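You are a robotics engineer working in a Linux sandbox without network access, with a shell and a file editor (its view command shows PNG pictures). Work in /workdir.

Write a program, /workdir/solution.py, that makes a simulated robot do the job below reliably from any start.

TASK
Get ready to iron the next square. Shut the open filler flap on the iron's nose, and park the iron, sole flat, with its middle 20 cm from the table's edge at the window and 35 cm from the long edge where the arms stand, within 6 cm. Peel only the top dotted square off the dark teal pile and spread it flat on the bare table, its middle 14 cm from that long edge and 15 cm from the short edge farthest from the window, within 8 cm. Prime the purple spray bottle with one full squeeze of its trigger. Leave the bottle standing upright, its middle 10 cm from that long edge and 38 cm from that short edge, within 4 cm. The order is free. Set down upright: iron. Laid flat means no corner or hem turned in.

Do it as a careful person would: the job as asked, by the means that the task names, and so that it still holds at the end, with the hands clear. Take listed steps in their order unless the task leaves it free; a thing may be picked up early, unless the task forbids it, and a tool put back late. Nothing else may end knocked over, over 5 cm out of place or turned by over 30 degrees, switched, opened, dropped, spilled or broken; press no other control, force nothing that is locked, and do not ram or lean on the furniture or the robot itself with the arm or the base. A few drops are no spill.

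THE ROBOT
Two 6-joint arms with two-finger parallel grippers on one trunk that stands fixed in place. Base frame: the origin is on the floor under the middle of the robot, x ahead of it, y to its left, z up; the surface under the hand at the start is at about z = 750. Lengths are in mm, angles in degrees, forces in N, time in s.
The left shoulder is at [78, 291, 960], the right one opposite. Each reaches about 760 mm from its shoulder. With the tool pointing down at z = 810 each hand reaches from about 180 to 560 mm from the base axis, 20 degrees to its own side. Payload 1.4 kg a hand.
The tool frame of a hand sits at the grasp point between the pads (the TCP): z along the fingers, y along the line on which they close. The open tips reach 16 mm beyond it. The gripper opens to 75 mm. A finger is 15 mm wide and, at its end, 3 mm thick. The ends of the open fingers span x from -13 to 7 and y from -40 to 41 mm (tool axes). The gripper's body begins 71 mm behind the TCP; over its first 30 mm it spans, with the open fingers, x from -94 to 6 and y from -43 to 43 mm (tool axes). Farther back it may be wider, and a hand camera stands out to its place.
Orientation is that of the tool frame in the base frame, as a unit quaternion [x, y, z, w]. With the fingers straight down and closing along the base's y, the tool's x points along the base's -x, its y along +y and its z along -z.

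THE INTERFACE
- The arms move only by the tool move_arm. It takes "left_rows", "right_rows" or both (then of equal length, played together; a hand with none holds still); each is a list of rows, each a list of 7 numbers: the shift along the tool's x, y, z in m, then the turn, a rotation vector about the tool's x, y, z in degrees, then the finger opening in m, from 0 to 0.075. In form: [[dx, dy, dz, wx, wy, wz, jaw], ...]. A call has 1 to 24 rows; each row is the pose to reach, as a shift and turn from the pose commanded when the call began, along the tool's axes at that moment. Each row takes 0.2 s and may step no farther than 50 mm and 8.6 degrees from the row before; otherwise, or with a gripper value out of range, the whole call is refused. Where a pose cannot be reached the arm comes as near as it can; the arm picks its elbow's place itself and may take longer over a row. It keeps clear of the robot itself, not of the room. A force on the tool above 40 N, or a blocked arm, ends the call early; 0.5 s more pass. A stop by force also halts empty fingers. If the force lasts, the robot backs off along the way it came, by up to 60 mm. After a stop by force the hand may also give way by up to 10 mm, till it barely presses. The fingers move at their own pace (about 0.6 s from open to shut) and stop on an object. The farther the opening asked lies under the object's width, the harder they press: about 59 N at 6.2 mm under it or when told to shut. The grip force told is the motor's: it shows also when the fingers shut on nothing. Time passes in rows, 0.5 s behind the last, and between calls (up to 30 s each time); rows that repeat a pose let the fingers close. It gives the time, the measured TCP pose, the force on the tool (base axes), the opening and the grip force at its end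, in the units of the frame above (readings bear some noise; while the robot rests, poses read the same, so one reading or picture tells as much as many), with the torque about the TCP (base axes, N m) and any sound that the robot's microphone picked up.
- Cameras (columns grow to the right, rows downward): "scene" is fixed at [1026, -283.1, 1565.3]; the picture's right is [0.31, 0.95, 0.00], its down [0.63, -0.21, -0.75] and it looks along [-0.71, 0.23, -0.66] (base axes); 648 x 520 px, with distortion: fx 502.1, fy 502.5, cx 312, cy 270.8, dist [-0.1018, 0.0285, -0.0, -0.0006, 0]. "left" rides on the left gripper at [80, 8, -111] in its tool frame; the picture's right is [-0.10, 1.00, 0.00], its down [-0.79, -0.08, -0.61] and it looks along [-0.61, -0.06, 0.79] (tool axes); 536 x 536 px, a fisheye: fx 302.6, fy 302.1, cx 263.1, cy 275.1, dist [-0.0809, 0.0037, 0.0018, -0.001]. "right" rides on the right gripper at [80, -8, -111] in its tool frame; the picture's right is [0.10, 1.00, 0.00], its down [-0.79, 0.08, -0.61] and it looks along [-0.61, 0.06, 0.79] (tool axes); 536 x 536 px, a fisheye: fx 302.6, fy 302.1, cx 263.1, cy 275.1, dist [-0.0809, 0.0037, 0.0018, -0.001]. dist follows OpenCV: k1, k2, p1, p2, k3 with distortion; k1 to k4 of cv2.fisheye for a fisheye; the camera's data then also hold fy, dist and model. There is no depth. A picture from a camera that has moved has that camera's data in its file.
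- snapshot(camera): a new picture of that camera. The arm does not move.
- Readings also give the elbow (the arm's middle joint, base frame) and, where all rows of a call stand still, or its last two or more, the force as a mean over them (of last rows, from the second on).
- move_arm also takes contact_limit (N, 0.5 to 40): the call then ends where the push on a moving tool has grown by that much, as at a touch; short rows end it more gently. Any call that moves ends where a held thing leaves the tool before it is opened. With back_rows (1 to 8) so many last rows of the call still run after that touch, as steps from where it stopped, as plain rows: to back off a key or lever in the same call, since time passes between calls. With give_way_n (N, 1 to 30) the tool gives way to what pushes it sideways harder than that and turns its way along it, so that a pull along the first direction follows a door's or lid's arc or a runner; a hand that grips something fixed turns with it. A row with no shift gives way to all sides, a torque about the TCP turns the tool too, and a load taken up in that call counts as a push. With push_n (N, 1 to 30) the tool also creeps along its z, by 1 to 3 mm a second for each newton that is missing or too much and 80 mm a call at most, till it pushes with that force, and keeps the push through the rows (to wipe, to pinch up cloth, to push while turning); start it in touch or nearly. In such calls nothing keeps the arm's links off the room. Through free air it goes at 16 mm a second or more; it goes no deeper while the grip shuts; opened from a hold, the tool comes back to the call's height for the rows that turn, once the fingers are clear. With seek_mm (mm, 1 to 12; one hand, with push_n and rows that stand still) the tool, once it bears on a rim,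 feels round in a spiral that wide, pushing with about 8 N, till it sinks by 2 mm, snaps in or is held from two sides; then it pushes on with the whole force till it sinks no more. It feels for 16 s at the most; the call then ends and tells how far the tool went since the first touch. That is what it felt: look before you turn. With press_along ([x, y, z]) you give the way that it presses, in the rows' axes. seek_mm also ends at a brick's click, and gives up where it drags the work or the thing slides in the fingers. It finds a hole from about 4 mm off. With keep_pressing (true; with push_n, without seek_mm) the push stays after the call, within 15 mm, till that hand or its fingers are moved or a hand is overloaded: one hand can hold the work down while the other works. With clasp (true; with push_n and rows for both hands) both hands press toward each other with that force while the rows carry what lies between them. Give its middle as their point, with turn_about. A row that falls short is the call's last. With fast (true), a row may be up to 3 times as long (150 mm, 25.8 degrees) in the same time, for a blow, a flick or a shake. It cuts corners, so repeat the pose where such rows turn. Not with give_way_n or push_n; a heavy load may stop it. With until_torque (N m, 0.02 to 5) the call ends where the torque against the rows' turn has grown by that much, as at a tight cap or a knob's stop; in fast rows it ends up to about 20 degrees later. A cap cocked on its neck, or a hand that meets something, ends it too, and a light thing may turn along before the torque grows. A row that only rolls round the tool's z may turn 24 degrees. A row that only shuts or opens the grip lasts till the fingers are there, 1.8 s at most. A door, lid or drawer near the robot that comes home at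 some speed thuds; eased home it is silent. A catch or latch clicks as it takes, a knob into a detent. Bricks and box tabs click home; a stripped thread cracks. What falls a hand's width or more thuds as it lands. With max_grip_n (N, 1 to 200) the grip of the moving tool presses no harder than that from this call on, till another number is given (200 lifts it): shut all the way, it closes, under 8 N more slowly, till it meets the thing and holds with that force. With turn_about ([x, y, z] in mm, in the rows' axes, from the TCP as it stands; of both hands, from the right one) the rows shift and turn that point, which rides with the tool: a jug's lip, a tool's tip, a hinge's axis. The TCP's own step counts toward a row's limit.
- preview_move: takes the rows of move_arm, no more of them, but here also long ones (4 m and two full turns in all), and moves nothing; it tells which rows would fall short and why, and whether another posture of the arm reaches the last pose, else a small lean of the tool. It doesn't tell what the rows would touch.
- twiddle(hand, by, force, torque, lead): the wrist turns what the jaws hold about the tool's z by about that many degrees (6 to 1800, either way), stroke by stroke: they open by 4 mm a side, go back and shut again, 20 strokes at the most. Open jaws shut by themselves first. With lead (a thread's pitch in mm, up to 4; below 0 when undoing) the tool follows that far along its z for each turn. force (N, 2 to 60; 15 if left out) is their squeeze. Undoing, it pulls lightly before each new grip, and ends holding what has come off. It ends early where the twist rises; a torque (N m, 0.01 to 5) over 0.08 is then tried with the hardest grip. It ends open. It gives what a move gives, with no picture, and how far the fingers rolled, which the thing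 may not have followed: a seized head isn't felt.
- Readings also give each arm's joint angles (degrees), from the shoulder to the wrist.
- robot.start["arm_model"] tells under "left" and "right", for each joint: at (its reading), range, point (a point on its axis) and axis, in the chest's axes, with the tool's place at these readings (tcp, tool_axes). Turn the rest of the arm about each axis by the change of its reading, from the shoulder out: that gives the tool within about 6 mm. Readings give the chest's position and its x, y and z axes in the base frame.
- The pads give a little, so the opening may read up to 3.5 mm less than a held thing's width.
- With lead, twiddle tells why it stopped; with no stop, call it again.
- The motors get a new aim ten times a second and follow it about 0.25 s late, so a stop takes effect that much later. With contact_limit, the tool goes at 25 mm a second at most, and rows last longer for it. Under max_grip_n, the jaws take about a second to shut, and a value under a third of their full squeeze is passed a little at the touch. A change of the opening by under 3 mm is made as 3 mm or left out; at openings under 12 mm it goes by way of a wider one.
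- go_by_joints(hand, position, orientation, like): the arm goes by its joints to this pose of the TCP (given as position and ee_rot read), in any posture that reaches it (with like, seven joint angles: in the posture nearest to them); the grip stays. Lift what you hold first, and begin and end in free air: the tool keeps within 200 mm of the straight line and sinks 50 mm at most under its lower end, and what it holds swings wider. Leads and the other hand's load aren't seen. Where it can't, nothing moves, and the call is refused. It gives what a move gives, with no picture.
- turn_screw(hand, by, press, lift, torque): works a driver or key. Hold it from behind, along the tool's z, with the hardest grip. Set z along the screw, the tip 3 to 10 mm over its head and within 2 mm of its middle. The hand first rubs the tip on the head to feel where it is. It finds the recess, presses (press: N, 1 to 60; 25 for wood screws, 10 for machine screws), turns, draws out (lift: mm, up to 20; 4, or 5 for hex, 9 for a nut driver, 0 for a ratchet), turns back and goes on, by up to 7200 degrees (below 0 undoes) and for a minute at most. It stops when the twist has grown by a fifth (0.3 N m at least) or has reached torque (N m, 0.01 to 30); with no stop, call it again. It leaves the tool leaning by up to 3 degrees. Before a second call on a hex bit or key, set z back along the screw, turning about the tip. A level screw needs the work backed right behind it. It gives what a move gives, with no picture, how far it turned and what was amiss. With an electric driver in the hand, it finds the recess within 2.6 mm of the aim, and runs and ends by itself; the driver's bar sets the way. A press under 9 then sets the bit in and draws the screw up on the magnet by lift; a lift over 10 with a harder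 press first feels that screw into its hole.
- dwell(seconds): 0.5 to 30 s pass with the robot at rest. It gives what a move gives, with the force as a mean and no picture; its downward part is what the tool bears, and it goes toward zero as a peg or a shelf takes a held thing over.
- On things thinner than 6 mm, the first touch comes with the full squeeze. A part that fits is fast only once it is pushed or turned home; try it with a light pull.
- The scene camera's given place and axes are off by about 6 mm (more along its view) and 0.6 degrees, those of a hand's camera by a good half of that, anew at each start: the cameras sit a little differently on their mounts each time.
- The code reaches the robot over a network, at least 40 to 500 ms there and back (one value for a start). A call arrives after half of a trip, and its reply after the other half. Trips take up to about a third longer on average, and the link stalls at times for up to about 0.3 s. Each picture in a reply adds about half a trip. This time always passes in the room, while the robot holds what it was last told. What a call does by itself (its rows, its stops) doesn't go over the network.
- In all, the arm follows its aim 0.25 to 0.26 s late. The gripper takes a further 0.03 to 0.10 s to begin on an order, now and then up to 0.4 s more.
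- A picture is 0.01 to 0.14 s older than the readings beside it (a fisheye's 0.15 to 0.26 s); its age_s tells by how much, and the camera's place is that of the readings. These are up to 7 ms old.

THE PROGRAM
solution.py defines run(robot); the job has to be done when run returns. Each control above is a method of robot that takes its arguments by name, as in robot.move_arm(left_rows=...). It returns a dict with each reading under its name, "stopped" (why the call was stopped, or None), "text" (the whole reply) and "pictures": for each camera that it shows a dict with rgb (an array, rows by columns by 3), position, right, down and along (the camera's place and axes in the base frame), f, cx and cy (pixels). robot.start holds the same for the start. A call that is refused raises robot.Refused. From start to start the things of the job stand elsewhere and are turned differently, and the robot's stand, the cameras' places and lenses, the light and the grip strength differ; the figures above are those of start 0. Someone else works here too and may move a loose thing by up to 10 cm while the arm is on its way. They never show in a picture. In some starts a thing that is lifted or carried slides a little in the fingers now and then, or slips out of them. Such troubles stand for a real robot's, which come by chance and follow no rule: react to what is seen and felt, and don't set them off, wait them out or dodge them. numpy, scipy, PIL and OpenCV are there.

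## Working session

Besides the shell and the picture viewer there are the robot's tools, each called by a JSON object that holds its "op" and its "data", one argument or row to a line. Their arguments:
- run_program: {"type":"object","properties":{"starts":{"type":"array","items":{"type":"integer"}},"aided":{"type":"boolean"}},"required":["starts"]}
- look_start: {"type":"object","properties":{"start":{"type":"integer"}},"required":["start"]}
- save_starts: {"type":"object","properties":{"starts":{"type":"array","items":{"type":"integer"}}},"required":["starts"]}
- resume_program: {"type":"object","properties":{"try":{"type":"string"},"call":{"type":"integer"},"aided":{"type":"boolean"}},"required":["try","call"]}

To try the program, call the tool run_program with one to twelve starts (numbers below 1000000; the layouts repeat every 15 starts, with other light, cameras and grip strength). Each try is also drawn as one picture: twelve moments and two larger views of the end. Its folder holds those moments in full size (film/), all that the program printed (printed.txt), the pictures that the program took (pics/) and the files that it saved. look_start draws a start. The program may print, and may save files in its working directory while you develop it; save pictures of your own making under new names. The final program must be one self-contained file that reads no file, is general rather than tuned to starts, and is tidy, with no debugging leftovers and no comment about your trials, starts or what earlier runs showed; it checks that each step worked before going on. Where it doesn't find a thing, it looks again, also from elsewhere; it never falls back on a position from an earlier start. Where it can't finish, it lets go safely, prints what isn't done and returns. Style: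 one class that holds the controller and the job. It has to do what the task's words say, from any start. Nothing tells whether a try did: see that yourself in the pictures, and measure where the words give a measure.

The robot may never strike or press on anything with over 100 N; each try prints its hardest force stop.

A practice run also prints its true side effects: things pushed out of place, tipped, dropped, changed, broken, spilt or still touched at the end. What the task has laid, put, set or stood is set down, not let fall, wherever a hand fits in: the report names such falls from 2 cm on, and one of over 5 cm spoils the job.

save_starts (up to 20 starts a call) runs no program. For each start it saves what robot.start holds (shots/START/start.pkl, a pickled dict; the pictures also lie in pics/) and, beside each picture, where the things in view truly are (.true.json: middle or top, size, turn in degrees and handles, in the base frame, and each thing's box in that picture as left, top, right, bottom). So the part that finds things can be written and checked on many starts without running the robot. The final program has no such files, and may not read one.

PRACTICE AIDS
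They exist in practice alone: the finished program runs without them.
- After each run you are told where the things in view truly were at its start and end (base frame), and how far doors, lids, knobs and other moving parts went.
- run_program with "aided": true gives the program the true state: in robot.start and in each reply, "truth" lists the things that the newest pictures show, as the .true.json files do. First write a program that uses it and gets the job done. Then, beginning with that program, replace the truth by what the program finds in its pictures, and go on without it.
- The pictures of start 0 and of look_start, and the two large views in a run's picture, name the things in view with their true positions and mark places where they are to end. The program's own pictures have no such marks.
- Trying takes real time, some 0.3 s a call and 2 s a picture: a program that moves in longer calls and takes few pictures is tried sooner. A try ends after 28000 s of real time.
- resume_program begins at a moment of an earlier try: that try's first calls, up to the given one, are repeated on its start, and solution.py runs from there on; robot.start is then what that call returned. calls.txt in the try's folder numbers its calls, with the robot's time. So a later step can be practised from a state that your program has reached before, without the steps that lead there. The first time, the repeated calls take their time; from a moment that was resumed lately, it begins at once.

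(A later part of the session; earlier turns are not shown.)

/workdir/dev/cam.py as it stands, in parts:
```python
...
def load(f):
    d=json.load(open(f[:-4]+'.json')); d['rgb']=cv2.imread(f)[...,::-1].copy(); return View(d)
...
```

```bash
cd /workdir; cat dev/offline.py dev/t7.py dev/t10.py dev/t11.py dev/mont.py; ls runs/008_start0 runs/008_start0/*/ | head -80; cat shots/0/pics/000_scene.true.json | head -c 5000
```

```text
import sys,pickle,time; sys.path.insert(0,'/workdir/dev')
from mont import mont
exec(''.join(open(f'/workdir/src/{f}').read() for f in sorted(__import__('os').listdir('/workdir/src')) if f.endswith('.py')))
np.set_printoptions(precision=1,suppress=True,linewidth=200)
class Fake:
    class Refused(Exception): pass
    def __init__(s,run):
        s.L=pickle.load(open(f'/workdir/runs/{run}/log.pkl','rb')); s.start=s.L[0][1]; s.T={}
        for e in s.L:
            for t in e[1].get('truth',[]): s.T.setdefault(t['name'],t)
    def at(s,job,tag,cam=None,nth=0):
        cur={}
        for e in s.L:
            if 'time' in e[1]: cur=e[1]
            if (e[0]==tag or e[0]=='snap '+tag) and e[1]['pictures']:
                if nth: nth-=1; continue
                job.reading=cur; s.cur=e[1]; return cam or list(e[1]['pictures'])[0]
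    def snapshot(s,camera): return s.cur
def draw(v,items,crop=None):
    im=np.clip(v.rgb/ v.rgb.reshape(-1,3).mean(0)*110,0,255).astype(np.uint8)[...,::-1].copy(); im=cv2.resize(im,None,fx=2,fy=2); allp=[]
    for shape,pose in items:
        if pose is None: continue
        for pts,k in shape:
            uv=(project(v,placed(pose,pts))+.25)*2; allp.append(uv); cv2.polylines(im,[cv2.convexHull(np.round(np.clip(uv,-3000,3000)*16).astype(np.int32))],True,(0,255,0),1,cv2.LINE_AA,4)
    if crop:
        P=np.concatenate(allp); c=np.clip((P.min(0)+P.max(0))/2-crop/2,0,np.array(im.shape[1::-1])-crop).astype(int); im=im[c[1]:c[1]+crop,c[0]:c[0]+crop]
    return im
def truths(T):
    i=T['iron']; b=T['small spray bottle']; t=T['white table']
    I=np.r_[i['centre'][:2],754,wrap(i['yaw']+180)]; B=np.r_[b['centre'][:2],750,wrap(b['yaw']+180)]; B[:3]=placed(B,[-8.5,0,0])
    return I,B,np.r_[t["top"][0]-537,t["top"][1]+625,750,0]
def diff(a,b):
    if a is None: return None
    return np.r_[about_z(b[3]).T[:2]@(a-b)[:3],wrap(a[3]-b[3])]
class Replay:
    """Replays a Spy log: seek(job,n) makes call number n (1-based, as in notes.txt) the next snapshot."""
    class Refused(Exception): pass
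    def __init__(s,run):
        s.L=pickle.load(open(f'/workdir/runs/{run}/log.pkl','rb')); s.start=s.L[0][2]; s.n=0; s.T={}
        for e in s.L:
            for t in e[2].get('truth') or []: s.T.setdefault(t['name'],t)
        s.pics=[(n,e[1]['camera']) for n,e in enumerate(s.L) if e[0]=='snapshot']
    def seek(s,job,n):
        job.reading=[e[2] for e in s.L[:n] if 'time' in e[2]][-1]; s.n=n; return s.L[n][1]['camera']
    def snapshot(s,camera): return s.L[s.n][2]
    def truth(s,n):
        T={}
        for e in s.L[:n+1]:
            for t in e[2].get('truth') or []: T[t['name']]=t
        return T
    def mapped(s):
        j=IroningJob(s); vs=[j.picture(s.seek(j,n)) for n,_ in s.pics[:7]]; j.make_map(vs[6],vs[2:6]+vs[:2]); return j
from offline import *
import json,glob
class R0: pass
for s in [0,1,2,3,4,5,7,8,9,10,11,12,13,14]:
    th={}
    for c in ['left','right','scene']:
        for t in json.load(open(f'/workdir/shots/{s}/pics/000_{c}.true.json'))['things']: th[t['name']]=t
    r=R0(); r.start=pickle.load(open(f'/workdir/shots/{s}/start.pkl','rb')); j=IroningJob(r)
    j.iron,j.bottle,j.table=truths(th); o=[]
    for f in(j.flap_plan,j.iron_plan,j.bottle_plan,0,j.squeeze_plan):
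        if not f: j.bottle=np.r_[j.goal(BOTTLE_GOAL),-8]; continue
        try: o.append(f()[1][3:].round())
        except RuntimeError as e: o.append(None)
    print(s,o,j.arms['left'].pose.round(),j.arms['right'].pose.round())
from offline import *
r=Replay('006_start0'); j=r.mapped(); I,B,Tb=truths(r.T); ims=[]
for n in(36,46):
    v=j.look(r.seek(j,n)); p=j.find_iron([v]); q=fit_pose([v],IRON,j.iron,8)[0];q2=fit_pose([v],IRON+IRON_MARKS,q,4)[0]; print(diff(p,I),shape_fit([v],IRON,p),diff(q,I),diff(q2,I),shape_fit([v],IRON,q))
    ims.append(draw(v,[(IRON+IRON_MARKS,q2)],760)); v.rgb=np.dstack([v.fits['iron']]*3)*100+110; ims.append(draw(v,[(IRON+IRON_MARKS,q2)],760))
mont(ims,4,'out/m1.png',0.6)
from offline import *
ims=[]
for run in sys.argv[1:]:
    r=Replay(run); j=r.mapped(); a=j.map[0]
    im=np.clip(np.dstack([128-100*a[...,1],128-100*a[...,0],128+100*a[...,0]]),0,255).astype(np.uint8); im[j.map[1]==0]=0
    cv2.drawContours(im,cv2.findContours(j.blanket.astype(np.uint8),cv2.RETR_LIST,cv2.CHAIN_APPROX_NONE)[0],-1,(255,255,255),1); ims.append(im)
mont(ims,2,'out/m1.png',1.3)
import sys,cv2,numpy as np
def mont(ims,cols,out,scale=1):
    ims=[cv2.resize(i,None,fx=scale,fy=scale,interpolation=cv2.INTER_AREA if scale<1 else cv2.INTER_CUBIC) if scale!=1 else i for i in ims]
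    h=max(i.shape[0] for i in ims);w=max(i.shape[1] for i in ims)
    rows=(len(ims)+cols-1)//cols
    M=np.zeros((rows*h,cols*w,3),np.uint8)
    for k,i in enumerate(ims):
        if i.ndim==2:i=np.dstack([i]*3)
        M[k//cols*h:k//cols*h+i.shape[0],k%cols*w:k%cols*w+i.shape[1]]=i
    cv2.imwrite(out,M)
if __name__=='__main__':
    out=sys.argv[1];cols=int(sys.argv[2]);sc=float(sys.argv[3])
    mont([cv2.imread(f) for f in sys.argv[4:]],cols,out,sc)
runs/008_start0:
calls.txt
film
film.png
log.pkl
notes.txt
pics
printed.txt
solution.py

runs/008_start0/film/:
00_0s.png
01_14s.png
02_14s.png
03_30s.png
04_44s.png
05_48s.png
06_60s.png
07_66s.png
08_78s.png
09_90s.png
10_95s.png
11_98s.png

runs/008_start0/pics/:
000_left.json
000_left.png
000_right.json
000_right.png
000_scene.json
000_scene.png
001_left.json
001_left.png
002_right.json
002_right.png
005_left.json
005_left.png
008_left.json
008_left.png
011_right.json
011_right.png
014_right.json
014_right.png
015_scene.json
015_scene.png
018_left.json
018_left.png
033_left.json
033_left.png
035_left.json
035_left.png
036_scene.json
036_scene.png
038_left.json
038_left.png
046_left.json
046_left.png
051_left.json
051_left.png
056_left.json
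056_left.png
059_left.json
059_left.png
063_left.json
063_left.png
065_left.json
065_left.png
074_left.json
074_left.png
078_left.json
078_left.png
080_left.json
080_left.png
081_scene.json
081_scene.png
{"time_s": 0.0, "things": [{"name": "iron filler flap", "centre": [400.0, -196.0, 874.0], "handles": [[425.0, -190.0, 897.0]], "moves": "turns", "axis": [0.25, -0.97, 0.0], "pivot": [379.0, -201.0, 858.0], "now": 78.2, "shut_open": [0.0, 100.0], "box": [240, 329, 259, 337]}, {"name": "iron", "centre": [334.0, -213.0, 813.0], "size": [258.0, 112.0, 116.0], "yaw": -166.0, "tilt": 0, "foot_top_z": [754.0, 871.0], "handles": [[289.0, -224.0, 856.0]], "box": [184, 276, 271, 393]}, {"name": "white table", "top": [687.0, -75.0, 750.0], "size": [1230.0, 1055.0], "yaw": -90.0}, {"name": "top dotted square", "centre": [516.0, 157.0, 755.0], "corners": [[650.0, 68.0, 755.0], [629.0, 275.0, 753.0], [378.0, 244.0, 754.0], [410.0, 43.0, 755.0]], "top_z": 759.0, "own_corners": [[378.0, 244.0, 754.0], [410.0, 43.0, 755.0], [650.0, 68.0, 755.0], [629.0, 275.0, 753.0]], "lies_open": 1.0, "box": [366, 317, 520, 442]}, {"name": "table front corner", "top": [290.0, 400.0, 750.0], "size": [270.0, 250.0], "yaw": -90.0}, {"name": "small spray bottle trigger", "centre": [333.0, 38.0, 930.0], "handles": [[335.0, 31.0, 925.0]], "moves": "turns", "axis": [0.98, 0.21, 0.0], "pivot": [333.0, 42.0, 953.0], "now": -0.0, "shut_open": [0.0, 20.0], "box": [351, 256, 360, 274]}, {"name": "small spray bottle", "centre": [327.0, 68.0, 862.0], "size": [99.0, 52.0, 225.0], "yaw": 102.0, "tilt": 0, "foot_top_z": [750.0, 975.0], "box": [347, 234, 391, 328]}, {"name": "iron steam button", "centre": [339.0, -220.0, 868.0], "moves": "slides", "axis": [0.0, 0.0, -1.0], "now": -0.0, "shut_open": [0.0, 5.0], "box": [226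, 311, 235, 320]}, {"name": "iron spray button", "centre": [334.0, -204.0, 868.0], "moves": "slides", "axis": [0.0, 0.0, -1.0], "now": -0.0, "shut_open": [0.0, 5.0], "box": [234, 307, 243, 316]}, {"name": "iron heat dial", "centre": [292.0, -224.0, 815.0], "handles": [[292.0, -224.0, 815.0]], "moves": "turns", "axis": [0.0, 0.0, 1.0], "pivot": [292.0, -224.0, 814.0], "now": 0.0, "shut_open": [0.0, 270.0], "box": [216, 312, 228, 328]}, {"name": "iron steam knob", "centre": [362.0, -206.0, 867.0], "handles": [[362.0, -206.0, 869.0]], "moves": "turns", "axis": [0.0, 0.0, 1.0], "pivot": [362.0, -206.0, 865.0], "now": 0.0, "shut_open": [0.0, 90.0], "box": [235, 317, 247, 329]}, {"name": "pale napkin", "centre": [329.0, -264.0, 754.0], "corners": [[451.0, -357.0, 754.0], [436.0, -149.0, 754.0], [208.0, -172.0, 754.0], [220.0, -377.0, 755.0]], "top_z": 757.0, "own_corners": [[208.0, -172.0, 754.0], [220.0, -377.0, 755.0], [451.0, -357.0, 754.0], [436.0, -149.0, 754.0]], "lies_open": 1.0, "box": [156, 305, 282, 415]}, {"name": "dotted square", "centre": [515.0, 163.0, 753.0], "corners": [[650.0, 62.0, 753.0], [603.0, 286.0, 752.0], [394.0, 265.0, 752.0], [413.0, 37.0, 754.0]], "top_z": 756.0, "own_corners": [[394.0, 265.0, 752.0], [413.0, 37.0, 754.0], [650.0, 62.0, 753.0], [603.0, 286.0, 752.0]], "lies_open": 1.0, "box": [365, 319, 517, 443]}, {"name": "dotted square", "centre": [517.0, 155.0, 754.0], "corners": [[651.0, 63.0, 754.0], [628.0, 274.0, 752.0], [380.0, 243.0, 753.0], [410.0, 39.0, 754.0]], "top_z": 758.0, "own_corners": [[380.0, 243.0, 753.0], [410.0, 39.0, 754.0], [651.0, 63.0, 754.0], [628.0, 274.0, 752.0]], "lies_open": 1.0, "box": [365, 340, 516, 443]}, {"name": "dotted square", "centre": [515.0, 162.0, 752.0], "corners": [[653.0, 62.0, 752.0], [598.0, 289.0, 751.0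], [394.0, 266.0, 751.0], [417.0, 31.0, 752.0]], "top_z": 753.0, "own_corners": [[394.0, 266.0, 751.0], [417.0, 31.0, 752.0], [653.0, 62.0, 752.0], [598.0, 289.0, 751.0]], "lies_open": 1.0, "box": [362, 320, 515, 445]}, {"name": "dotted square", "centre": [516.0, 152.0, 752.0], "corners": [[648.0, 60.0, 751.0], [627.0, 274.0, 751.0], [380.0, 243.0, 751.0], [408.0, 29.0, 752.0]], "top_z": 753.0, "own_corners": [[380.0, 243.0, 751.0], [408.0, 29.0, 752.0], [648.0, 60.0, 751.0], [627.0, 274.0, 751.0]], "lies_open": 1.0, "box": [360, 338, 426, 441]}]}
```

View /workdir/runs/008_start0/film.png

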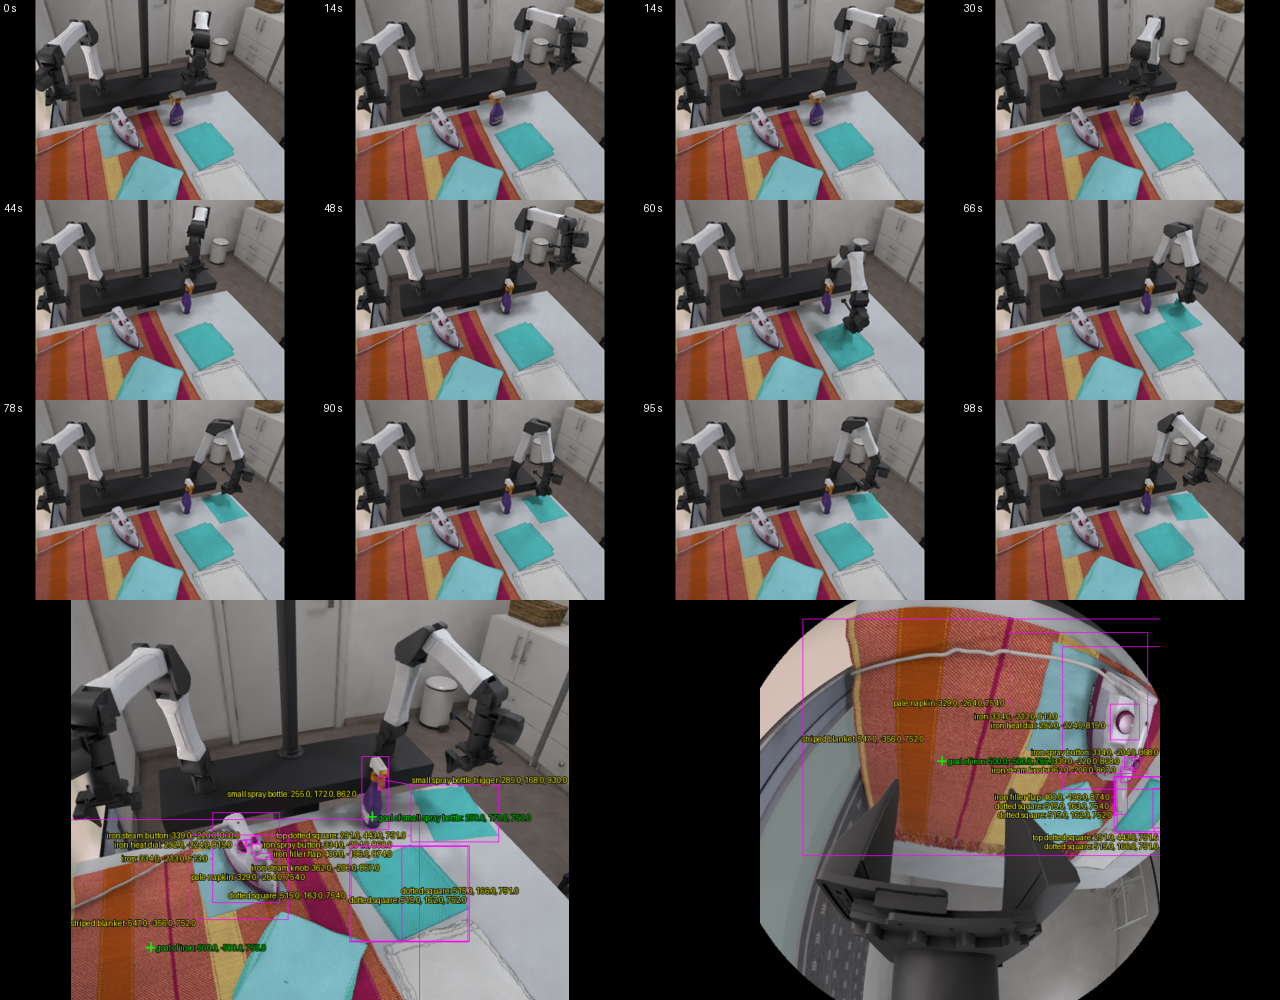

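```bash
cd /workdir; for s in 1 3 9 13; do echo == $s; sed -n '/>> peel/,$p' runs/008_start$s/notes.txt | sed 's/er flap.*top \[/top [/; s/; bottle.*//' | cut -c1-200 | head -32; grep variant runs/008_start$s/notes.txt; done
```

```text
== 1
>> peel
#32 t47 l n8 [ 329.9  421.  1041.8   -0.2   15.2] miss [-0.  1.  2. -0.  0.] F [-3. -1. -4.] w 74.5 0  
#33 pic left top [616, 257, 755] z759.0 open1.0
#34 pic scene top [616, 257, 755] z759.0 open1.0
#35 t51 l n13 [517.1 312.3 842.3 -20.5   0.4] miss [ 2. -0.  6. -0.  0.] F [-7.  0.  0.] w 74.5 0  
#36 pic left top [616, 257, 755] z759.0 open1.0
#37 t53 l n5 [519.2 312.5 787.2 -20.5   0.6] miss [ 4.  0.  7. -0.  1.] F [-1. -0.  1.] w 25.9 0  
#38 t54 l n2 [514.  312.3 776.8 -20.1  -0.1] miss [ 3.  0.  4. -1.  1.] F [1. 1. 1.] w 25.9 0  
#39 t55 l n2 [513.4 312.3 779.7 -19.9  -0.4] miss [ 1. -0.  4. -1.  0.] F [-7.  1.  1.] w 25.9 0  
#40 t57 l n7 [515.9 312.8 770.4 -19.9  -0. ] miss [ 4.  1. -6. -1.  0.] F [-1.  0.  3.] w 25.9 0 {'push_n': 3} 
#41 t64 l n7 [516.7 312.5 769.6 -20.    0.2] miss [ 4.  0. -6. -1.  1.] F [ 4. -0.  6.] w 2.0 12 {'push_n': 3} 
#42 t66 l n5 [508.8 312.2 783.2 -20.   -1.3] miss [ -6.  -0. -27.  -0.  -1.] F [ 4. -1. -2.] w 2.0 12  
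#43 pic left top [604, 265, 757] z776.0 open0.97
#44 t67 l n3 [500.7 329.8 793.6 -19.7  -0.1] miss [ 2. -1.  3.  0. -0.] F [ 7. -1. -2.] w 2.0 12  
#45 t70 l n12 [354.3 500.7 788.2 -19.4   0. ] miss [ 2. -0.  4.  1.  0.] F [ 4.  1. -1.] w 2.0 12  
#46 pic left top [437, 436, 755] z783.0 open0.94
#47 t73 l n6 [318.7 542.  782.1 -19.4  -0.1] miss [ 3. -0.  8.  1. -0.] F [ 3.  0. -1.] w 2.0 13  
#48 t74 l n2 [318.5 543.7 776.8 -20.1   0.5] miss [ 5.  1. 11.  0.  0.] F [1. 0. 1.] w 2.0 12  
#49 t75 l n2 [315.6 542.  773.8 -20.1   0.2] miss [ 5.  1. 11.  0.  1.] F [ 2. -0.  1.] w 2.0 12  
#50 t77 l n5 [299.8 559.6 771.4 -20.    0.2] miss [ 6. -0. 12.  0.  1.] F [1. 0. 2.] w 2.0 12  
#51 pic left top [387, 495, 752] z766.0 open0.97
#52 t79 l n5 [300.4 560.5 768.5 -20.    0.4] miss [6. 1. 9. 0. 1.] F [-1. -2.  4.] w 2.0 12 {'push_n': 2} 
#53 t80 l n6 [305.4 582.5 768.5 -20.   -0.2] miss [ 5. 22. -0.  0. -1.] F [-3. -4.  4.] w 50.0 0 {'push_n': 2} 
#54 pic left top [390, 515, 751] z762.0 open0.99
#55 t82 l n4 [303.1 579.3 799.9 -20.   -0.7] miss [ -2.  -3. -14.   0.  -0.] F [ 1. -0. -1.] w 50.2 0  
#56 t84 l n2 [306.  581.6 813.1 -20.   -0.2] miss [ 0. -1. -0.  0.  0.] F [ 0. -1. -2.] w 50.2 0  
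#57 pic left top [389, 515, 751] z758.0 open1.0
#58 t86 l n6 [376.7 527.4 936.3  -0.5   0.9] miss [-1.  2.  6. -1.  1.] F [-5. -3. -2.] w 75.1 0  
#59 pic left top [389, 515, 751] z758.0 open1.0
#60 t88 l n5 [291.1 554.6 814.3   0.3   1. ] miss [3. 6. 6. 0. 1.] F [3. 2. 1.] w 9.7 0  
#61 t89 l n2 [286.9 548.8 807.5  -0.1   0.3] miss [2. 7. 6. 0. 1.] F [0. 1. 1.] w 9.7 0  
#62 t90 l n4 [291.5 552.6 785.5   0.1   1. ] miss [4. 5. 8. 0. 1.] F [3. 3. 0.] w 9.7 0  
variant {'inset': (30, 58), 'heading': -20, 'jaw': 26, 'lift': 18}
== 3
>> peel
#31 t57 l n8 [ 330.1  421.6 1037.9    0.1   15.2] miss [ 0.  2. -2.  0.  0.] F [-3. -2. -3.] w 75.1 0  
#32 pic left top [616, 207, 755] z759.0 open1.0
#33 pic scene top [616, 207, 755] z759.0 open1.0
#34 t62 l n13 [507.4 265.1 839.6  -0.2   0.8] miss [ 1.  0.  4. -0.  1.] F [-7.  1. -0.] w 75.1 0  
#35 pic left top [616, 207, 755] z759.0 open1.0
#36 t65 l n5 [508.9 263.2 785.5  -0.3   0.9] miss [ 3. -1.  5. -0.  1.] F [-8.  1.  2.] w 30.2 0  
#37 t67 l n2 [506.3 265.4 779.5  -0.2   0.2] miss [ 3. -1.  5. -1.  1.] F [0. 1. 2.] w 30.2 0  
#38 t69 l n7 [507.6 265.4 770.5  -0.1   0.2] miss [ 4. -1. -4. -0.  1.] F [-2. -1.  4.] w 30.2 0 {'push_n': 3} 
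#39 t72 l n7 [507.6 265.1 769.7  -0.1   0.2] miss [ 4. -1. -5. -0.  1.] F [-6.  1.  6.] w 1.7 55 {'push_n': 3} 
#40 t74 l n5 [498.9 265.7 783.7  -0.   -2.1] miss [ -7.   1. -26.  -0.  -2.] F [ 4. -1. -2.] w 1.7 54  
#41 pic left top [600, 218, 758] z779.0 open0.93
#42 t77 l n3 [492.1 281.8 801.2   0.5   0.2] miss [ 2. -2.  3.  0.  0.] F [ 6. -1. -0.] w 1.7 54  
#43 t80 l n12 [340.8 455.2 798.2   0.5   0.2] miss [1. 1. 7. 0. 0.] F [ 6.  2. -3.] w 1.7 53  
#44 t82 l n2 [341.3 454.2 794.3   0.2   0.8] miss [ 2.  1. 11.  1.  1.] F [ 2.  1. -0.] w 1.7 54  
#45 pic left top [434, 399, 758] z792.0 open0.88
#46 t84 l n6 [307.1 493.8 781.1   0.4   0.6] miss [ 3. -2.  7.  0.  1.] F [ 3.  1. -0.] w 1.7 54  
#47 t86 l n2 [307.6 497.4 779.7   0.    1.1] miss [ 7.  0. 13.  0.  2.] F [-1. -1.  2.] w 1.7 54  
#48 t87 l n2 [303.3 494.4 773.1   0.    0.2] miss [ 7. -1. 12.  0.  2.] F [0. 1. 2.] w 1.7 54  
#49 t89 l n5 [286.6 515.1 768.9   0.2   0.2] miss [ 6.  1. 12.  1.  2.] F [ 0. -1.  2.] w 1.7 54  
#50 pic left top [387, 458, 753] z770.0 open0.92
#51 t92 l n5 [286.8 515.  768.6   0.2   0.1] miss [ 7.  1. 11.  1.  2.] F [-1. -1.  6.] w 1.7 54 {'push_n': 2} 
#52 t94 l n6 [284.7 535.7 769.    0.2  -0.2] miss [-2. 21.  0. -0. -0.] F [-2. -4.  4.] w 50.2 0 {'push_n': 2} 
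#53 pic left top [383, 479, 751] z761.0 open0.99
#54 t97 l n4 [282.5 535.1 801.9   0.2  -0.8] miss [ -2.  -0. -12.  -0.  -1.] F [ 0.  0. -2.] w 50.2 0  
#55 t98 l n2 [284.8 535.8 813.7   0.   -0.4] miss [ 0.  0. -0. -0. -0.] F [-0. -0. -2.] w 50.2 0  
#56 pic left top [383, 479, 751] z758.0 open1.0
#57 t102 l n6 [376.8 488.3 935.5  -0.4   0.4] miss [ 3.  3.  6. -0.  0.] F [-6. -4. -2.] w 75.1 0  
#58 pic left top [383, 479, 751] z758.0 open1.0
#59 t104 l n5 [281.5 507.1 811.6  -0.2   0. ] miss [ 2.  2.  4. -0.  0.] F [ 4.  3. -0.] w 10.4 0  
#60 t106 l n4 [283.2 507.7 786.1  -0.3   0.6] miss [ 4.  3.  8. -0.  1.] F [-0. -0.  1.] w 10.4 0  
#61 t108 l n2 [278.5 504.6 777.9  -0.1   0.3] miss [ 3.  3.  8. -0.  1.] F [0. 1. 1.] w 10.4 0  
variant {'inset': (22, 65)}
== 9
>> peel
#31 t44 l n8 [ 330.7  421.  1038.8   -0.4   14.7] miss [ 1.  1. -1. -0. -0.] F [-2. -2. -2.] w 74.5 0  
#32 pic left top [566, 258, 755] z759.0 open1.0
#33 pic scene top [566, 258, 755] z759.0 open1.0
#34 t48 l n12 [481.  317.6 838.9  -0.3   0.2] miss [ 0.  3.  3. -0.  0.] F [-6.  0. -1.] w 74.5 0  
#35 pic left top [566, 258, 755] z759.0 open1.0
#36 t50 l n5 [481.5 316.7 785.4  -0.4   0.6] miss [ 1.  2.  5. -0.  1.] F [-3.  0.  2.] w 48.3 0  
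#37 t51 l n2 [479.3 314.2 779.5  -0.   -0.1] miss [-1.  2.  5. -0.  0.] F [-1.  1.  1.] w 48.3 0  
#38 t53 l n7 [481.7 313.9 770.1  -0.2   0.5] miss [ 2.  2. -4. -1.  1.] F [-1. -0.  9.] w 48.3 0 {'push_n': 10} 
#39 t60 l n7 [485.2 316.7 768.9  -0.    0.8] miss [ 5.  5. -6. -0.  1.] F [-1.  1. 14.] w 2.4 15 {'push_n': 10} 
#40 t61 l n5 [474.8 313.3 772.7  -0.2  -1.3] miss [ -6.  -1. -37.  -0.  -1.] F [ 2.  1. -1.] w 2.4 15  
#41 pic left top [552, 271, 757] z776.0 open0.91
#42 t63 l n3 [463.1 328.  797.2   0.7  -0.4] miss [-2. -6. -1.  1. -0.] F [ 5. -1. -1.] w 2.4 15  
#43 t64 l n2 [462.3 331.9 797.8  -0.2  -0.7] miss [-4. -7. -1.  0. -1.] F [-2. -0. -1.] w 2.4 15  
#44 t67 l n11 [321.5 498.9 791.4   0.7  -1. ] miss [-1. -5.  0.  1. -1.] F [ 4.  2. -1.] w 2.4 15  
#45 t68 l n2 [321.5 503.  791.5  -0.3  -0.1] miss [-2. -6.  1.  0. -1.] F [ 3.  1. -2.] w 2.4 16  
#46 pic left top [392, 440, 757] z789.0 open0.91
#47 t70 l n6 [288.3 542.8 781.9   0.7   0.1] miss [ 1. -3.  8.  1.  0.] F [-0. -0.  2.] w 2.4 15  
#48 t71 l n2 [287.9 545.7 774.5  -0.3   0.3] miss [ 2. -4.  8.  0.  0.] F [ 0. -0.  2.] w 2.4 16  
#49 t73 l n5 [270.7 563.3 771.9  -0.3   0.2] miss [ 1. -6. 10.  0.  0.] F [-1. -3.  4.] w 2.4 15  
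#50 pic left top [344, 500, 754] z771.0 open0.92
#51 t75 l n5 [271.1 563.4 771.8  -0.3   0.2] miss [ 1. -5. 10.  0.  0.] F [-2. -2.  6.] w 2.4 15 {'push_n': 2} 
#52 t77 l n6 [268.6 586.5 772.1  -0.3  -0.2] miss [-3. 23.  0. -0. -0.] F [-2. -4.  6.] w 50.0 0 {'push_n': 2} 
#53 pic left top [335, 523, 752] z767.0 open0.99
#54 t78 l n4 [265.5 585.6 804.3  -0.4  -0.8] miss [ -3.  -1. -13.  -0.  -1.] F [ 1.  1. -2.] w 50.0 0  
#55 t80 l n2 [268.5 586.9 816.5  -0.5  -0.3] miss [-0.  0. -1. -0. -0.] F [-0. -0. -3.] w 50.0 0  
#56 pic left top [333, 523, 752] z765.0 open0.99
#57 t82 l n6 [338.3 527.4 923.9  -0.5  -0.3] miss [ 2.  0. -6. -0. -0.] F [ 0.  1. -2.] w 75.1 0  
#58 pic left top [333, 523, 752] z765.0 open0.99
#59 t84 l n5 [239.4 548.7 815.1   0.1   0.8] miss [4. 5. 7. 0. 1.] F [1. 1. 2.] w 10.2 0  
#60 t85 l n2 [233.6 542.8 806.4  -0.    0.1] miss [3. 5. 6. 0. 1.] F [-1. -1.  1.] w 10.2 0  
#61 t86 l n3 [236.4 547.1 783.7   0.1   0.6] miss [1. 4. 6. 0. 1.] F [-0. -1.  2.] w 10.2 0  
variant {'jaw': 48, 'push': 10}
== 13
>> peel
#32 t51 l n8 [ 329.8  421.5 1039.6   -0.2   15.2] miss [-0.  1. -0. -0.  0.] F [-3. -1. -3.] w 74.8 0  
#33 pic left top [566, 207, 755] z759.0 open1.0
#34 pic scene top [566, 207, 755] z759.0 open1.0
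#35 t55 l n13 [456.6 255.6 839.8  -0.4   0.9] miss [ 0. -1.  4. -0.  1.] F [-6.  1. -0.] w 74.8 0  
#36 pic left top [566, 207, 755] z759.0 open1.0
#37 t58 l n5 [460.5 255.4 787.6  -0.2   0.9] miss [ 4. -1.  8. -0.  1.] F [-0.  1.  2.] w 29.8 0  
#38 t59 l n2 [454.7 256.  779.   -0.   -0.1] miss [ 2. -2.  7. -0.  1.] F [-2. -1.  0.] w 29.8 0  
#39 t61 l n7 [455.7 256.1 770.6  -0.1  -0.1] miss [ 4. -2. -2. -0.  1.] F [-2. -1.  6.] w 29.8 0 {'push_n': 3} 
#40 t64 l n7 [456.2 256.6 769.9  -0.2  -0.1] miss [ 4. -1. -2. -0.  1.] F [-5.  0.  6.] w 1.6 57 {'push_n': 3} 
#41 t66 l n5 [448.1 257.1 787.4  -0.1  -1.9] miss [ -8.   1. -23.  -0.  -2.] F [ 0.  0. -2.] w 1.6 57  
#42 pic left top [552, 217, 759] z780.0 open0.94
#43 t68 l n3 [445.9 273.2 818.6   0.4   0.8] miss [ 6. -2.  4.  0.  1.] F [ 4. -1. -0.] w 1.6 56  
#44 t69 l n2 [438.5 275.9 814.8  -0.1  -0.1] miss [ 4. -2.  3.  0.  1.] F [-1. -2.  0.] w 1.6 57  
#45 t72 l n11 [299.4 446.8 813.3   0.1   0.3] miss [4. 1. 5. 0. 0.] F [ 3.  1. -2.] w 1.6 57  
#46 t73 l n2 [295.1 445.5 808.1   0.1   0.3] miss [3. 0. 5. 0. 1.] F [ 3.  1. -1.] w 1.6 57  
#47 pic left top [387, 397, 761] z803.0 open0.85
#48 t76 l n7 [267.3 490.9 784.3   0.6   1.3] miss [ 7.  3. 10.  1.  1.] F [ 1. -1.  1.] w 1.6 57  
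#49 t77 l n3 [261.1 486.8 773.8  -0.2   0.4] miss [ 8.  2. 10.  0.  2.] F [1. 0. 1.] w 1.6 57  
#50 t79 l n5 [242.7 503.1 768.5  -0.4   0. ] miss [ 6. -1.  9.  0.  1.] F [-1. -2.  1.] w 1.6 57  
#51 pic left top [343, 451, 753] z771.0 open0.93
#52 t81 l n5 [242.7 503.2 768.4  -0.4   0. ] miss [ 6. -1.  9.  0.  1.] F [-1. -2.  4.] w 1.6 58 {'push_n': 2} 
#53 t83 l n6 [242.  526.  768.6   0.1  -0.2] miss [-1. 23.  0.  0. -0.] F [-2. -3.  4.] w 49.6 0 {'push_n': 2} 
#54 pic left top [337, 473, 751] z760.0 open0.99
#55 t85 l n4 [240.6 524.8 804.1  -0.   -0.8] miss [ -1.  -1. -10.  -0.  -1.] F [ 1. -0. -2.] w 49.6 0  
#56 t86 l n2 [242.1 526.  814.1   0.1  -0.2] miss [-0.  0.  0. -0.  0.] F [-0. -1. -2.] w 49.6 0  
#57 pic left top [337, 473, 751] z760.0 open1.0
#58 t89 l n6 [328.9 482.6 936.7  -0.1   0.9] miss [ 1.  4.  7. -0.  1.] F [-5. -2. -2.] w 74.6 0  
#59 pic left top [337, 473, 751] z760.0 open1.0
#60 t91 l n5 [240.9 506.  816.2   0.    1.2] miss [6. 5. 8. 0. 1.] F [1. 1. 2.] w 9.2 0  
#61 t92 l n2 [233.4 499.8 806.9  -0.3   0. ] miss [ 4.  3.  7. -0.  1.] F [-0. -0.  2.] w 9.2 0  
#62 t94 l n3 [240.  505.7 785.1  -0.3   1.1] miss [ 5.  4.  7. -0.  1.] F [-0.  0.  2.] w 9.2 0  
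variant {'inset': (22, 65), 'lift': 42}
```

```bash
cd /workdir; cat > dev/t12.py <<'E'
import pickle,sys
for run,ns in (('008_start4',(39,40,41)),('008_start1',(41,)),('008_start0',(36,))):
    L=pickle.load(open(f'runs/{run}/log.pkl','rb'))
    for n in ns:
        print('=====',run,n,{k:v for k,v in L[n][1].items() if 'rows' not in k}, L[n][1].get('left_rows')[0], len(L[n][1].get('left_rows')))
        print('\n'.join(l for l in L[n][2]['text'].split('\n') if not l.startswith(('right','chest','truth')))[:900])
E
python3 dev/t12.py; grep -h "push_n" runs/007_*/notes.txt | grep " l n" | cut -c1-200
```

```text
===== 008_start4 39 {'push_n': 3} [3.701141652543716e-07, -1.6718810636747102e-07, -1.5164106248182264e-07, 2.07648650411266e-05, 5.8867839687299895e-06, -4.0674033910936585e-06, 0.03] 7
time: 55.6
left_position: [464.3, 186.8, 768.8]
left_ee_rot: [-0.017, 1.0, -0.007, 0.025]
left_force: [-2.1, 0.0, 5.4]
left_mean force: [-1.98, -0.02, 3.77]
left_moment: [0.11, 0.03, 0.04]
left_grip_width: 29.6
left_grasp_force: 0.0
left_joint angles: [14.0, 51.0, 0.0, 79.9, 46.1, 90.0, 16.0]
left_elbow: [278.0, 245.9, 1126.1]
left joints allow a turn about the tool's z of: [140.0, -100.0]
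===== 008_start4 40 {'push_n': 3} [-5.35745525228279e-08, 1.41983073815606e-07, -5.550265162693198e-07, 0.00011273532488450672, -5.658970254806122e-06, -1.721792858781116e-05, 0.0] 7
time: 62.4
left_position: [464.7, 188.0, 768.3]
left_ee_rot: [-0.019, 1.0, -0.007, 0.023]
left_force: [-1.1, 1.4, 7.6]
left_mean force: [-0.32, 0.1, 6.74]
left_moment: [0.06, 0.0, 0.02]
left_grip_width: 1.0
left_grasp_force: 1.5
left_joint angles: [13.8, 51.3, 0.0, 79.6, 46.4, 89.9, 16.0]
left_elbow: [278.8, 246.0, 1125.3]
left joints allow a turn about the tool's z of: [140.0, -100.0]
===== 008_start4 41 {} [0.0001373221523334257, -0.00021909244035167358, -0.01033324352789361, -0.5703630271714653, 0.055603627106930724, 0.01422582514285309, 0.0] 5
time: 64.0
left_position: [454.6, 189.7, 783.6]
left_ee_rot: [-0.018, 1.0, 0.0, 0.002]
left_force: [0.2, 0.1, -2.0]
left_moment: [0.0, -0.02, -0.02]
left_grip_width: 0.7
left_grasp_force: 0.1
left_joint angles: [13.9, 49.8, 0.0, 78.8, 51.1, 90.0, 16.0]
left_elbow: [275.1, 247.1, 1129.9]
left joints allow a turn about the tool's z of: [140.0, -100.0]
===== 008_start1 41 {'push_n': 3} [5.220524383345518e-09, 8.986641862361255e-08, -2.635814165494815e-07, -8.409040679699513e-06, 3.747333630931853e-05, -2.744633665945456e-05, 0.0] 7
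time: 64.1
left_position: [519.3, 310.2, 769.0]
left_ee_rot: [0.192, 0.981, 0.009, 0.007]
left_force: [3.6, -0.2, 6.2]
left_mean force: [4.77, 0.21, 6.35]
left_moment: [-0.09, 0.06, 0.0]
left_grip_width: 2.0
left_grasp_force: 12.5
left_joint angles: [1.0, 62.5, 0.0, 57.8, 58.7, 90.9, -21.0]
left_elbow: [314.0, 295.2, 1081.9]
left joints allow a turn about the tool's z of: [100.0, -140.0]
===== 008_start0 36 {'push_n': 3} [-3.902943209845531e-07, -9.134031279327112e-08, -6.952851017551935e-07, 8.420037214565204e-06, 1.4876743454926587e-05, 4.982559636881071e-06, 0.0] 7
time: 59.5
left_position: [428.7, 214.7, 769.3]
left_ee_rot: [-0.005, 1.0, -0.022, -0.01]
left_force: [-3.1, 0.6, 6.6]
left_mean force: [-2.3, 0.35, 6.19]
left_moment: [0.05, -0.08, 0.0]
left_grip_width: 1.6
left_grasp_force: 58.8
left_joint angles: [10.6, 46.2, 0.0, 89.7, 44.7, 87.4, 11.2]
left_elbow: [266.9, 261.1, 1143.0]
left joints allow a turn about the tool's z of: [130.0, -110.0]
#84 t142 l n7 [434.4 215.7 770.   -0.2   0.2] miss [ 3.  1. -6. -0.  1.] F [ 1. -1.  5.] w 30.1 0 {'push_n': 3} 
#85 t149 l n7 [434.6 216.1 769.5  -0.2   0.1] miss [ 3.  1. -6. -0.  1.] F [2. 0. 7.] w 1.9 20 {'push_n': 3} 
#100 t166 l n6 [226.8 478.3 770.    0.1   0.3] miss [ 5. -3.  9.  0.  2.] F [-2. -1.  6.] w 1.9 20 {'push_n': 3} 
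#101 t168 l n5 [226.9 481.7 769.8   0.   -0. ] miss [5. 1. 9. 0. 1.] F [0. 0. 7.] w 44.5 0 {'push_n': 3} 
#88 t138 l n7 [545.8 302.7 770.7  -0.1   5.8] miss [  4.   1. -11.  -0.   0.] F [-3.  0.  3.] w 39.4 0 {'push_n': 2} 
#89 t144 l n7 [547.6 302.1 769.7  -0.2   5.9] miss [  5.   0. -12.  -0.   0.] F [-4. -0.  5.] w 2.0 14 {'push_n': 2} 
#102 t159 l n6 [326.5 568.8 769.6   0.1   5.3] miss [ 4. -0. 12.  0.  1.] F [-2. -2.  5.] w 2.0 14 {'push_n': 3} 
#103 t166 l n5 [328.7 574.3 770.    0.    5.6] miss [ 6.  5. 13.  0.  1.] F [-1. -1.  5.] w 45.5 0 {'push_n': 3} 
#90 t153 l n7 [474.8 262.9 771.1 -44.8   0.1] miss [ 4. -0. -1. -0.  1.] F [ 1. -1.  5.] w 30.0 0 {'push_n': 3} 
#91 t160 l n7 [475.3 264.1 770.4 -44.8  -0.1] miss [ 4.  1. -2. -0.  1.] F [-5.  1.  7.] w 1.8 18 {'push_n': 3} 
#105 t177 l n6 [266.5 532.2 768.7 -45.3   0.5] miss [ 8.  0. 11. -1.  2.] F [-1. -1.  6.] w 1.8 19 {'push_n': 3} 
#106 t179 l n5 [272.8 540.3 769.9 -45.3  -0.2] miss [14.  8. 13. -1.  1.] F [ 0. -0.  6.] w 45.2 0 {'push_n': 3} 
#88 t171 l n7 [524.2 274.4 770.4  44.9  -0.2] miss [ 3. -2. -3. -0.  1.] F [4. 0. 4.] w 30.4 0 {'push_n': 3} 
#89 t178 l n7 [524.6 273.5 769.8  44.9  -0.3] miss [ 3. -2. -4. -0.  1.] F [-1.  1.  6.] w 1.7 0 {'push_n': 3} 
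#102 t198 l n6 [306.4 544.1 767.6  45.   -0.5] miss [5. 2. 6. 0. 1.] F [-3. -3.  4.] w 0.0 42 {'push_n': 3} 
#103 t200 l n5 [319.3 532.8 769.2  44.7  -0.5] miss [18. -9.  8.  0.  1.] F [ 3. -3.  7.] w 44.7 0 {'push_n': 3} 
#87 t138 l n7 [486.4 206.  769.6  44.9   0.1] miss [ 3. -0. -6. -0.  1.] F [-1. -0.  5.] w 21.8 0 {'push_n': 3} 
#88 t141 l n7 [486.  206.2 768.7  44.9  -0. ] miss [ 3.  0. -7. -0.  1.] F [-3.  1.  5.] w 0.0 40 {'push_n': 3} 
#101 t155 l n6 [274.7 473.2 767.4  44.8   0.1] miss [ 6. -1.  5.  0.  2.] F [ 1. -0.  5.] w 0.0 40 {'push_n': 3} 
#102 t157 l n5 [286.9 462.4 769.1  44.9  -0. ] miss [ 18. -11.   7.   0.   1.] F [ 3. -4.  7.] w 44.6 0 {'push_n': 3} 
#87 t133 l n7 [494.2 299.4 770.6 -45.2  -0.2] miss [ 3.  2. -4. -1.  0.] F [1. 0. 5.] w 22.4 0 {'push_n': 5} 
#88 t136 l n7 [494.8 300.1 770.  -45.   -0.1] miss [ 3.  2. -4. -1.  0.] F [-3.  0.  7.] w 1.0 52 {'push_n': 5} 
#102 t151 l n6 [286.  568.9 769.9 -44.9   0.3] miss [ 8.  2. 12.  0.  1.] F [-1. -0.  5.] w 0.7 52 {'push_n': 3} 
#103 t153 l n5 [290.2 574.8 770.9 -45.   -0.4] miss [12.  8. 13. -0.  1.] F [0. 1. 6.] w 44.5 0 {'push_n': 3} 
```

```bash
cd /workdir; python3 dev/t7.py; for s in 0 13 4 9; do echo == $s; sed -n '/>> shut_flap/,/<< shut_flap/p' runs/007_start$s/notes.txt | sed 's/; top.*//' | cut -c1-190; done
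```

```text
0 [array([14.,  0.]), array([14., 10.]), array([-78.,  10.]), array([82., 85.])] [ 292.  160. 1005.   -0.   -0.] [ 264. -465. 1004.   -0.    0.]
1 [array([24.,  5.]), array([24., 20.]), array([ 9., 10.]), array([82., 85.])] [ 282.  178. 1005.   -0.    0.] [ 288. -427. 1002.   -0.    0.]
2 [array([56.,  0.]), array([56., 10.]), array([-44.,  10.]), array([82., 85.])] [ 302.  140. 1006.   -0.    0.] [ 256.  -93. 1006.    0.    0.]
3 [array([52., 10.]), array([52., 20.]), array([-43.,  10.]), array([82., 85.])] [ 310.  126. 1005.   -0.    0.] [ 270. -451. 1003.   -0.   -0.]
4 [array([81.,  0.]), array([81., 15.]), array([22., 10.]), array([82., 85.])] [ 298.  151. 1005.   -0.    0.] [ 264. -464. 1004.   -0.    0.]
5 [array([55.,  0.]), array([55., 10.]), array([-13.,  10.]), array([82., 85.])] [ 282.  179. 1000.   -0.   -0.] [ 274. -444. 1003.   -0.   -0.]
7 [array([25.,  0.]), array([25., 10.]), array([-7., 10.]), array([82., 85.])] [ 280.  180. 1005.   -0.    0.] [ 278. -441. 1002.   -0.   -0.]
8 [array([24.,  0.]), array([24., 10.]), array([-32.,  10.]), array([82., 85.])] [ 294.  161. 1005.    0.    0.] [ 309. -130. 1005.   -0.    1.]
9 [array([66.,  5.]), array([66., 10.]), array([36., 10.]), array([82., 85.])] [ 325.  225. 1005.   -0.    0.] [ 306. -298. 1005.    0.    0.]
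10 [array([18.,  0.]), array([18., 10.]), array([48., 10.]), array([82., 85.])] [ 292.  161. 1005.   -0.    0.] [ 274. -446. 1003.    0.   -0.]
11 [array([49.,  0.]), array([49., 10.]), array([-43.,  10.]), array([82., 85.])] [ 248.  115. 1026.   -0.    0.] [ 279. -435. 1002.    0.   -0.]
12 [array([33.,  0.]), array([33., 10.]), array([ 8., 10.]), array([82., 85.])] [ 288.  166. 1005.   -0.   -0.] [ 286. -428. 1003.   -0.   -0.]
13 [array([53.,  5.]), array([53., 10.]), array([-52.,  10.]), array([82., 85.])] [ 279.  185. 1005.    0.    0.] [ 275. -446. 1028.   -0.   -0.]
14 [array([73.,  5.]), array([73., 10.]), array([-4., 10.]), array([82., 85.])] [ 299.  149. 1005.   -0.    0.] [ 281. -437. 1003.   -0.    0.]
== 0
>> shut_flap
#32 t55 r n10 [ 427.3 -201.7  953.4   14.     0.4] miss [-1. -1.  4.  0.  0.] F [-4. -1. -1.] w 74.9 0  
#33 pic right er flap 78.2; iron [334, -213, 813] h14 tilt0
<< find_iron [ 343.6 -211.8  753.    16.7]
#34 t57 r n2 [ 425.3 -189.   953.1   16.8    0.3] miss [-0. -2.  4.  0.  0.] F [3. 0. 0.] w 4.8 0  
#35 t58 r n2 [ 425.7 -187.7  950.5   16.9    0. ] miss [-0. -2.  6.  0.  0.] F [-4. -2. -1.] w 4.8 0  
#36 t60 r n8 [ 427.3 -187.5  879.5   17.     0.6] miss [ 2. -0.  7.  0.  1.] F [ 0. -0.  1.] w 4.8 0  
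#37 t61 r n2 [ 426.2 -188.   872.    16.9    0.2] miss [ 3. -1.  8.  0.  1.] F [ 1. -0.  2.] w 4.8 0  
#38 t62 r n2 [ 426.8 -187.7  864.8   16.9    0.2] miss [ 1. -1.  8.  0.  0.] F [0. 1. 2.] w 4.8 0  
#39 t66 r n13 [ 435.3 -186.2  835.6   17.1    4.5] miss [ 10.   1. -21.   0.   5.] F [6. 2. 3.] w 4.8 0 {'push_n': 6} heard: click
#40 t68 r n7 [ 406.6 -193.5  935.6   16.9   -5.2] miss [-19.  -6. -13.   0.  -5.] F [ 0.  0. -2.] w 4.8 0  
#41 t69 r n2 [ 422.9 -188.2  947.1   16.8   -0.9] miss [-3. -1. -2.  0. -1.] F [-1. -1. -3.] w 4.8 0  
#42 t70 r n2 [ 424.4 -188.   948.2   16.8   -0.5] miss [-1. -1. -1.  0. -0.] F [ 3.  0. -1.] w 74.9 0  
<< shut_flap True
== 13
>> shut_flap
#33 t55 r n11 [ 476.2 -177.   953.5   53.     5.4] miss [ 3.  0.  4. -0.  0.] F [-8. -3. -2.] w 75.0 0  
#34 pic right er flap 78.2; iron [426, -244, 813] h53 tilt0
<< find_iron [ 425.3 -243.1  753.    53.2]
#35 t58 r n2 [ 477.5 -176.9  951.8   53.2    4.9] miss [ 2. -1.  3.  0. -0.] F [-11.  -5.  -4.] w 3.0 0  
#36 t59 r n2 [ 476.2 -176.4  945.2   53.3    4.4] miss [ 2. -2. -1.  0. -1.] F [4. 1. 2.] w 3.0 0  
#37 t60 r n2 [ 475.7 -176.1  944.9   53.2    4.5] miss [ 2. -2. -6.  0. -1.] F [7. 2. 3.] w 3.0 0  
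#38 t61 r n2 [ 475.4 -175.4  949.8   53.3    5.2] miss [ 2. -2. -5.  0. -1.] F [-4. -3. -4.] w 3.0 0  
#39 t63 r n8 [ 479.9 -174.9  879.7   53.2    5.4] miss [ 4.  1.  7. -0.  0.] F [1. 0. 2.] w 3.0 0  
#40 t64 r n2 [ 474.2 -176.4  865.1   53.2    4.7] miss [ 3.  0.  0. -0.  0.] F [2. 1. 1.] w 3.0 0  
#41 t66 r n2 [ 472.9 -177.   868.3   53.2    4.3] miss [ 0. -1. -3. -0. -1.] F [-4. -1. -2.] w 3.0 0  
#42 t67 r n2 [ 475.9 -175.8  872.7   53.2    4.9] miss [ 0. -1. -3. -0. -1.] F [-2. -1. -0.] w 3.0 0  
#43 t68 r n2 [ 479.3 -175.1  864.5   53.2    5.7] miss [ 4.  1.  7. -0.  1.] F [1. 0. 2.] w 3.0 0  
#44 t71 r n13 [ 488.2 -176.9  829.7   53.6    8.6] miss [ 13.  -1. -27.   0.   4.] F [5. 2. 3.] w 2.8 0 {'push_n': 6} 
#45 t75 r n13 [ 487.  -186.1  798.7   53.3    9.9] miss [ 11. -10. -58.   0.   5.] F [2. 1. 5.] w 2.8 0 {'push_n': 10} heard: click
#46 t77 r n9 [ 450.6 -186.2  929.5   53.2   -0.2] miss [-25. -10. -20.   0.  -5.] F [-5. -2. -1.] w 3.0 0  
#47 t78 r n2 [ 476.7 -176.   953.6   53.1    5.5] miss [ 1. -0.  4. -0.  0.] F [-12.  -5.  -5.] w 3.0 0  
#48 t81 r n2 [ 476.9 -176.4  954.1   52.9    5.5] miss [ 1. -1.  5. -0.  0.] F [-1. -0. -1.] w 75.0 0  
<< shut_flap True
== 4
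>> shut_flap
#34 t52 r n13 [ 392.5 -105.5  950.1   80.2    0.8] miss [-2.  0.  1. -0.  1.] F [-5. -3. -1.] w 75.0 0  
#35 pic right er flap 78.4; iron [384, -198, 813] h81 tilt0
<< find_iron [ 381.2 -195.5  753.    81.6]
#36 t54 r n2 [ 393.8 -108.6  948.3   81.4    0.4] miss [ 0.  2. -1. -0.  0.] F [0. 2. 0.] w 3.0 0  
#37 t56 r n8 [ 395.6 -109.3  876.7   81.4    0.9] miss [ 2.  2.  5. -0.  1.] F [-0.  0.  1.] w 3.0 0  
#38 t57 r n2 [ 393.9 -111.1  870.6   81.8    0.2] miss [ 2.  2.  3. -0.  1.] F [-0. -0.  1.] w 3.0 0  
#39 t59 r n2 [ 396.3 -110.8  860.2   81.8    0.6] miss [3. 0. 3. 0. 1.] F [-1. -1.  2.] w 3.0 0  
#40 t62 r n13 [ 396.7 -112.3  848.7   81.6    1.2] miss [ 3. -1. -8. -0.  1.] F [3. 4. 8.] w 3.2 0 {'push_n': 6} 
#41 t65 r n13 [ 406.8 -111.8  833.5   81.9    3.1] miss [ 13.  -1. -23.   0.   3.] F [3. 3. 8.] w 3.0 0 {'push_n': 10} heard: click
#42 t67 r n7 [ 379.8 -124.1  925.1   81.5   -3.3] miss [-14. -13. -24.  -0.  -3.] F [-1. -2. -2.] w 3.0 0  
#43 t68 r n2 [ 395.  -112.7  948.1   81.2   -0. ] miss [ 1. -2. -1. -0. -0.] F [-1. -0. -3.] w 3.0 0  
#44 t70 r n2 [ 394.5 -112.3  949.8   81.3    0.1] miss [ 1. -1.  1. -0.  0.] F [ 1. -0. -2.] w 74.5 0  
<< shut_flap True
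== 9
>> shut_flap
#32 t49 r n12 [ 489.9 -141.1  957.    64.3   10.5] miss [ 1.  3.  8. -0.  1.] F [-7. -3. -3.] w 75.1 0  
#33 t50 r n3 [ 488.2 -142.3  945.    64.5    9.7] miss [ 1.  4.  3. -0.  0.] F [3. 1. 1.] w 75.1 0  
#34 pic right er flap 78.2; iron [438, -213, 813] h66 tilt1
<< find_iron [ 439.6 -212.7  753.    67.9]
#35 t52 r n2 [ 472.2 -130.7  958.    67.8    6.1] miss [ 1.  4.  9. -0.  1.] F [-2. -0.  0.] w 4.4 0  
#36 t53 r n2 [ 469.8 -135.7  944.1   68.     4.5] miss [-0.  3.  4. -0.  1.] F [-5. -2. -2.] w 4.4 0  
#37 t54 r n2 [ 471.2 -135.6  951.3   67.9    4.9] miss [-0.  2.  6. -0.  0.] F [-3. -3. -1.] w 4.4 0  
#38 t56 r n8 [ 473.6 -132.2  876.    68.     5.1] miss [2. 3. 4. 0. 0.] F [3. 2. 1.] w 4.4 0  
#39 t57 r n2 [ 468.9 -134.7  866.5   67.9    4.5] miss [ 0.  3. -2.  0. -0.] F [ 3.  2. -1.] w 4.4 0  
#40 t58 r n2 [ 470.1 -134.9  872.8   67.9    5.1] miss [-1.  2. -1.  0. -0.] F [ 2.  1. -1.] w 4.4 0  
#41 t59 r n2 [ 472.3 -132.   867.6   68.     5.6] miss [ 1.  3. 10.  0.  1.] F [-5. -2.  1.] w 4.4 0  
#42 t62 r n13 [ 477.8 -128.9  836.2   68.2    8.5] miss [  7.   6. -21.   0.   4.] F [6. 5. 5.] w 4.4 0 {'push_n': 6} heard: click
#43 t64 r n7 [ 460.6 -149.   939.4   67.8    2.1] miss [-11. -14. -10.  -0.  -3.] F [-5. -2. -1.] w 4.4 0  
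#44 t66 r n2 [ 471.6 -137.9  953.5   67.6    5. ] miss [ 0. -3.  4. -0. -0.] F [-1. -0.  1.] w 4.4 0  
#45 t67 r n2 [ 470.9 -137.4  950.4   67.6    4.7] miss [-0. -3.  1. -0. -0.] F [ 3. -0.  1.] w 74.5 0  
<< shut_flap True
```

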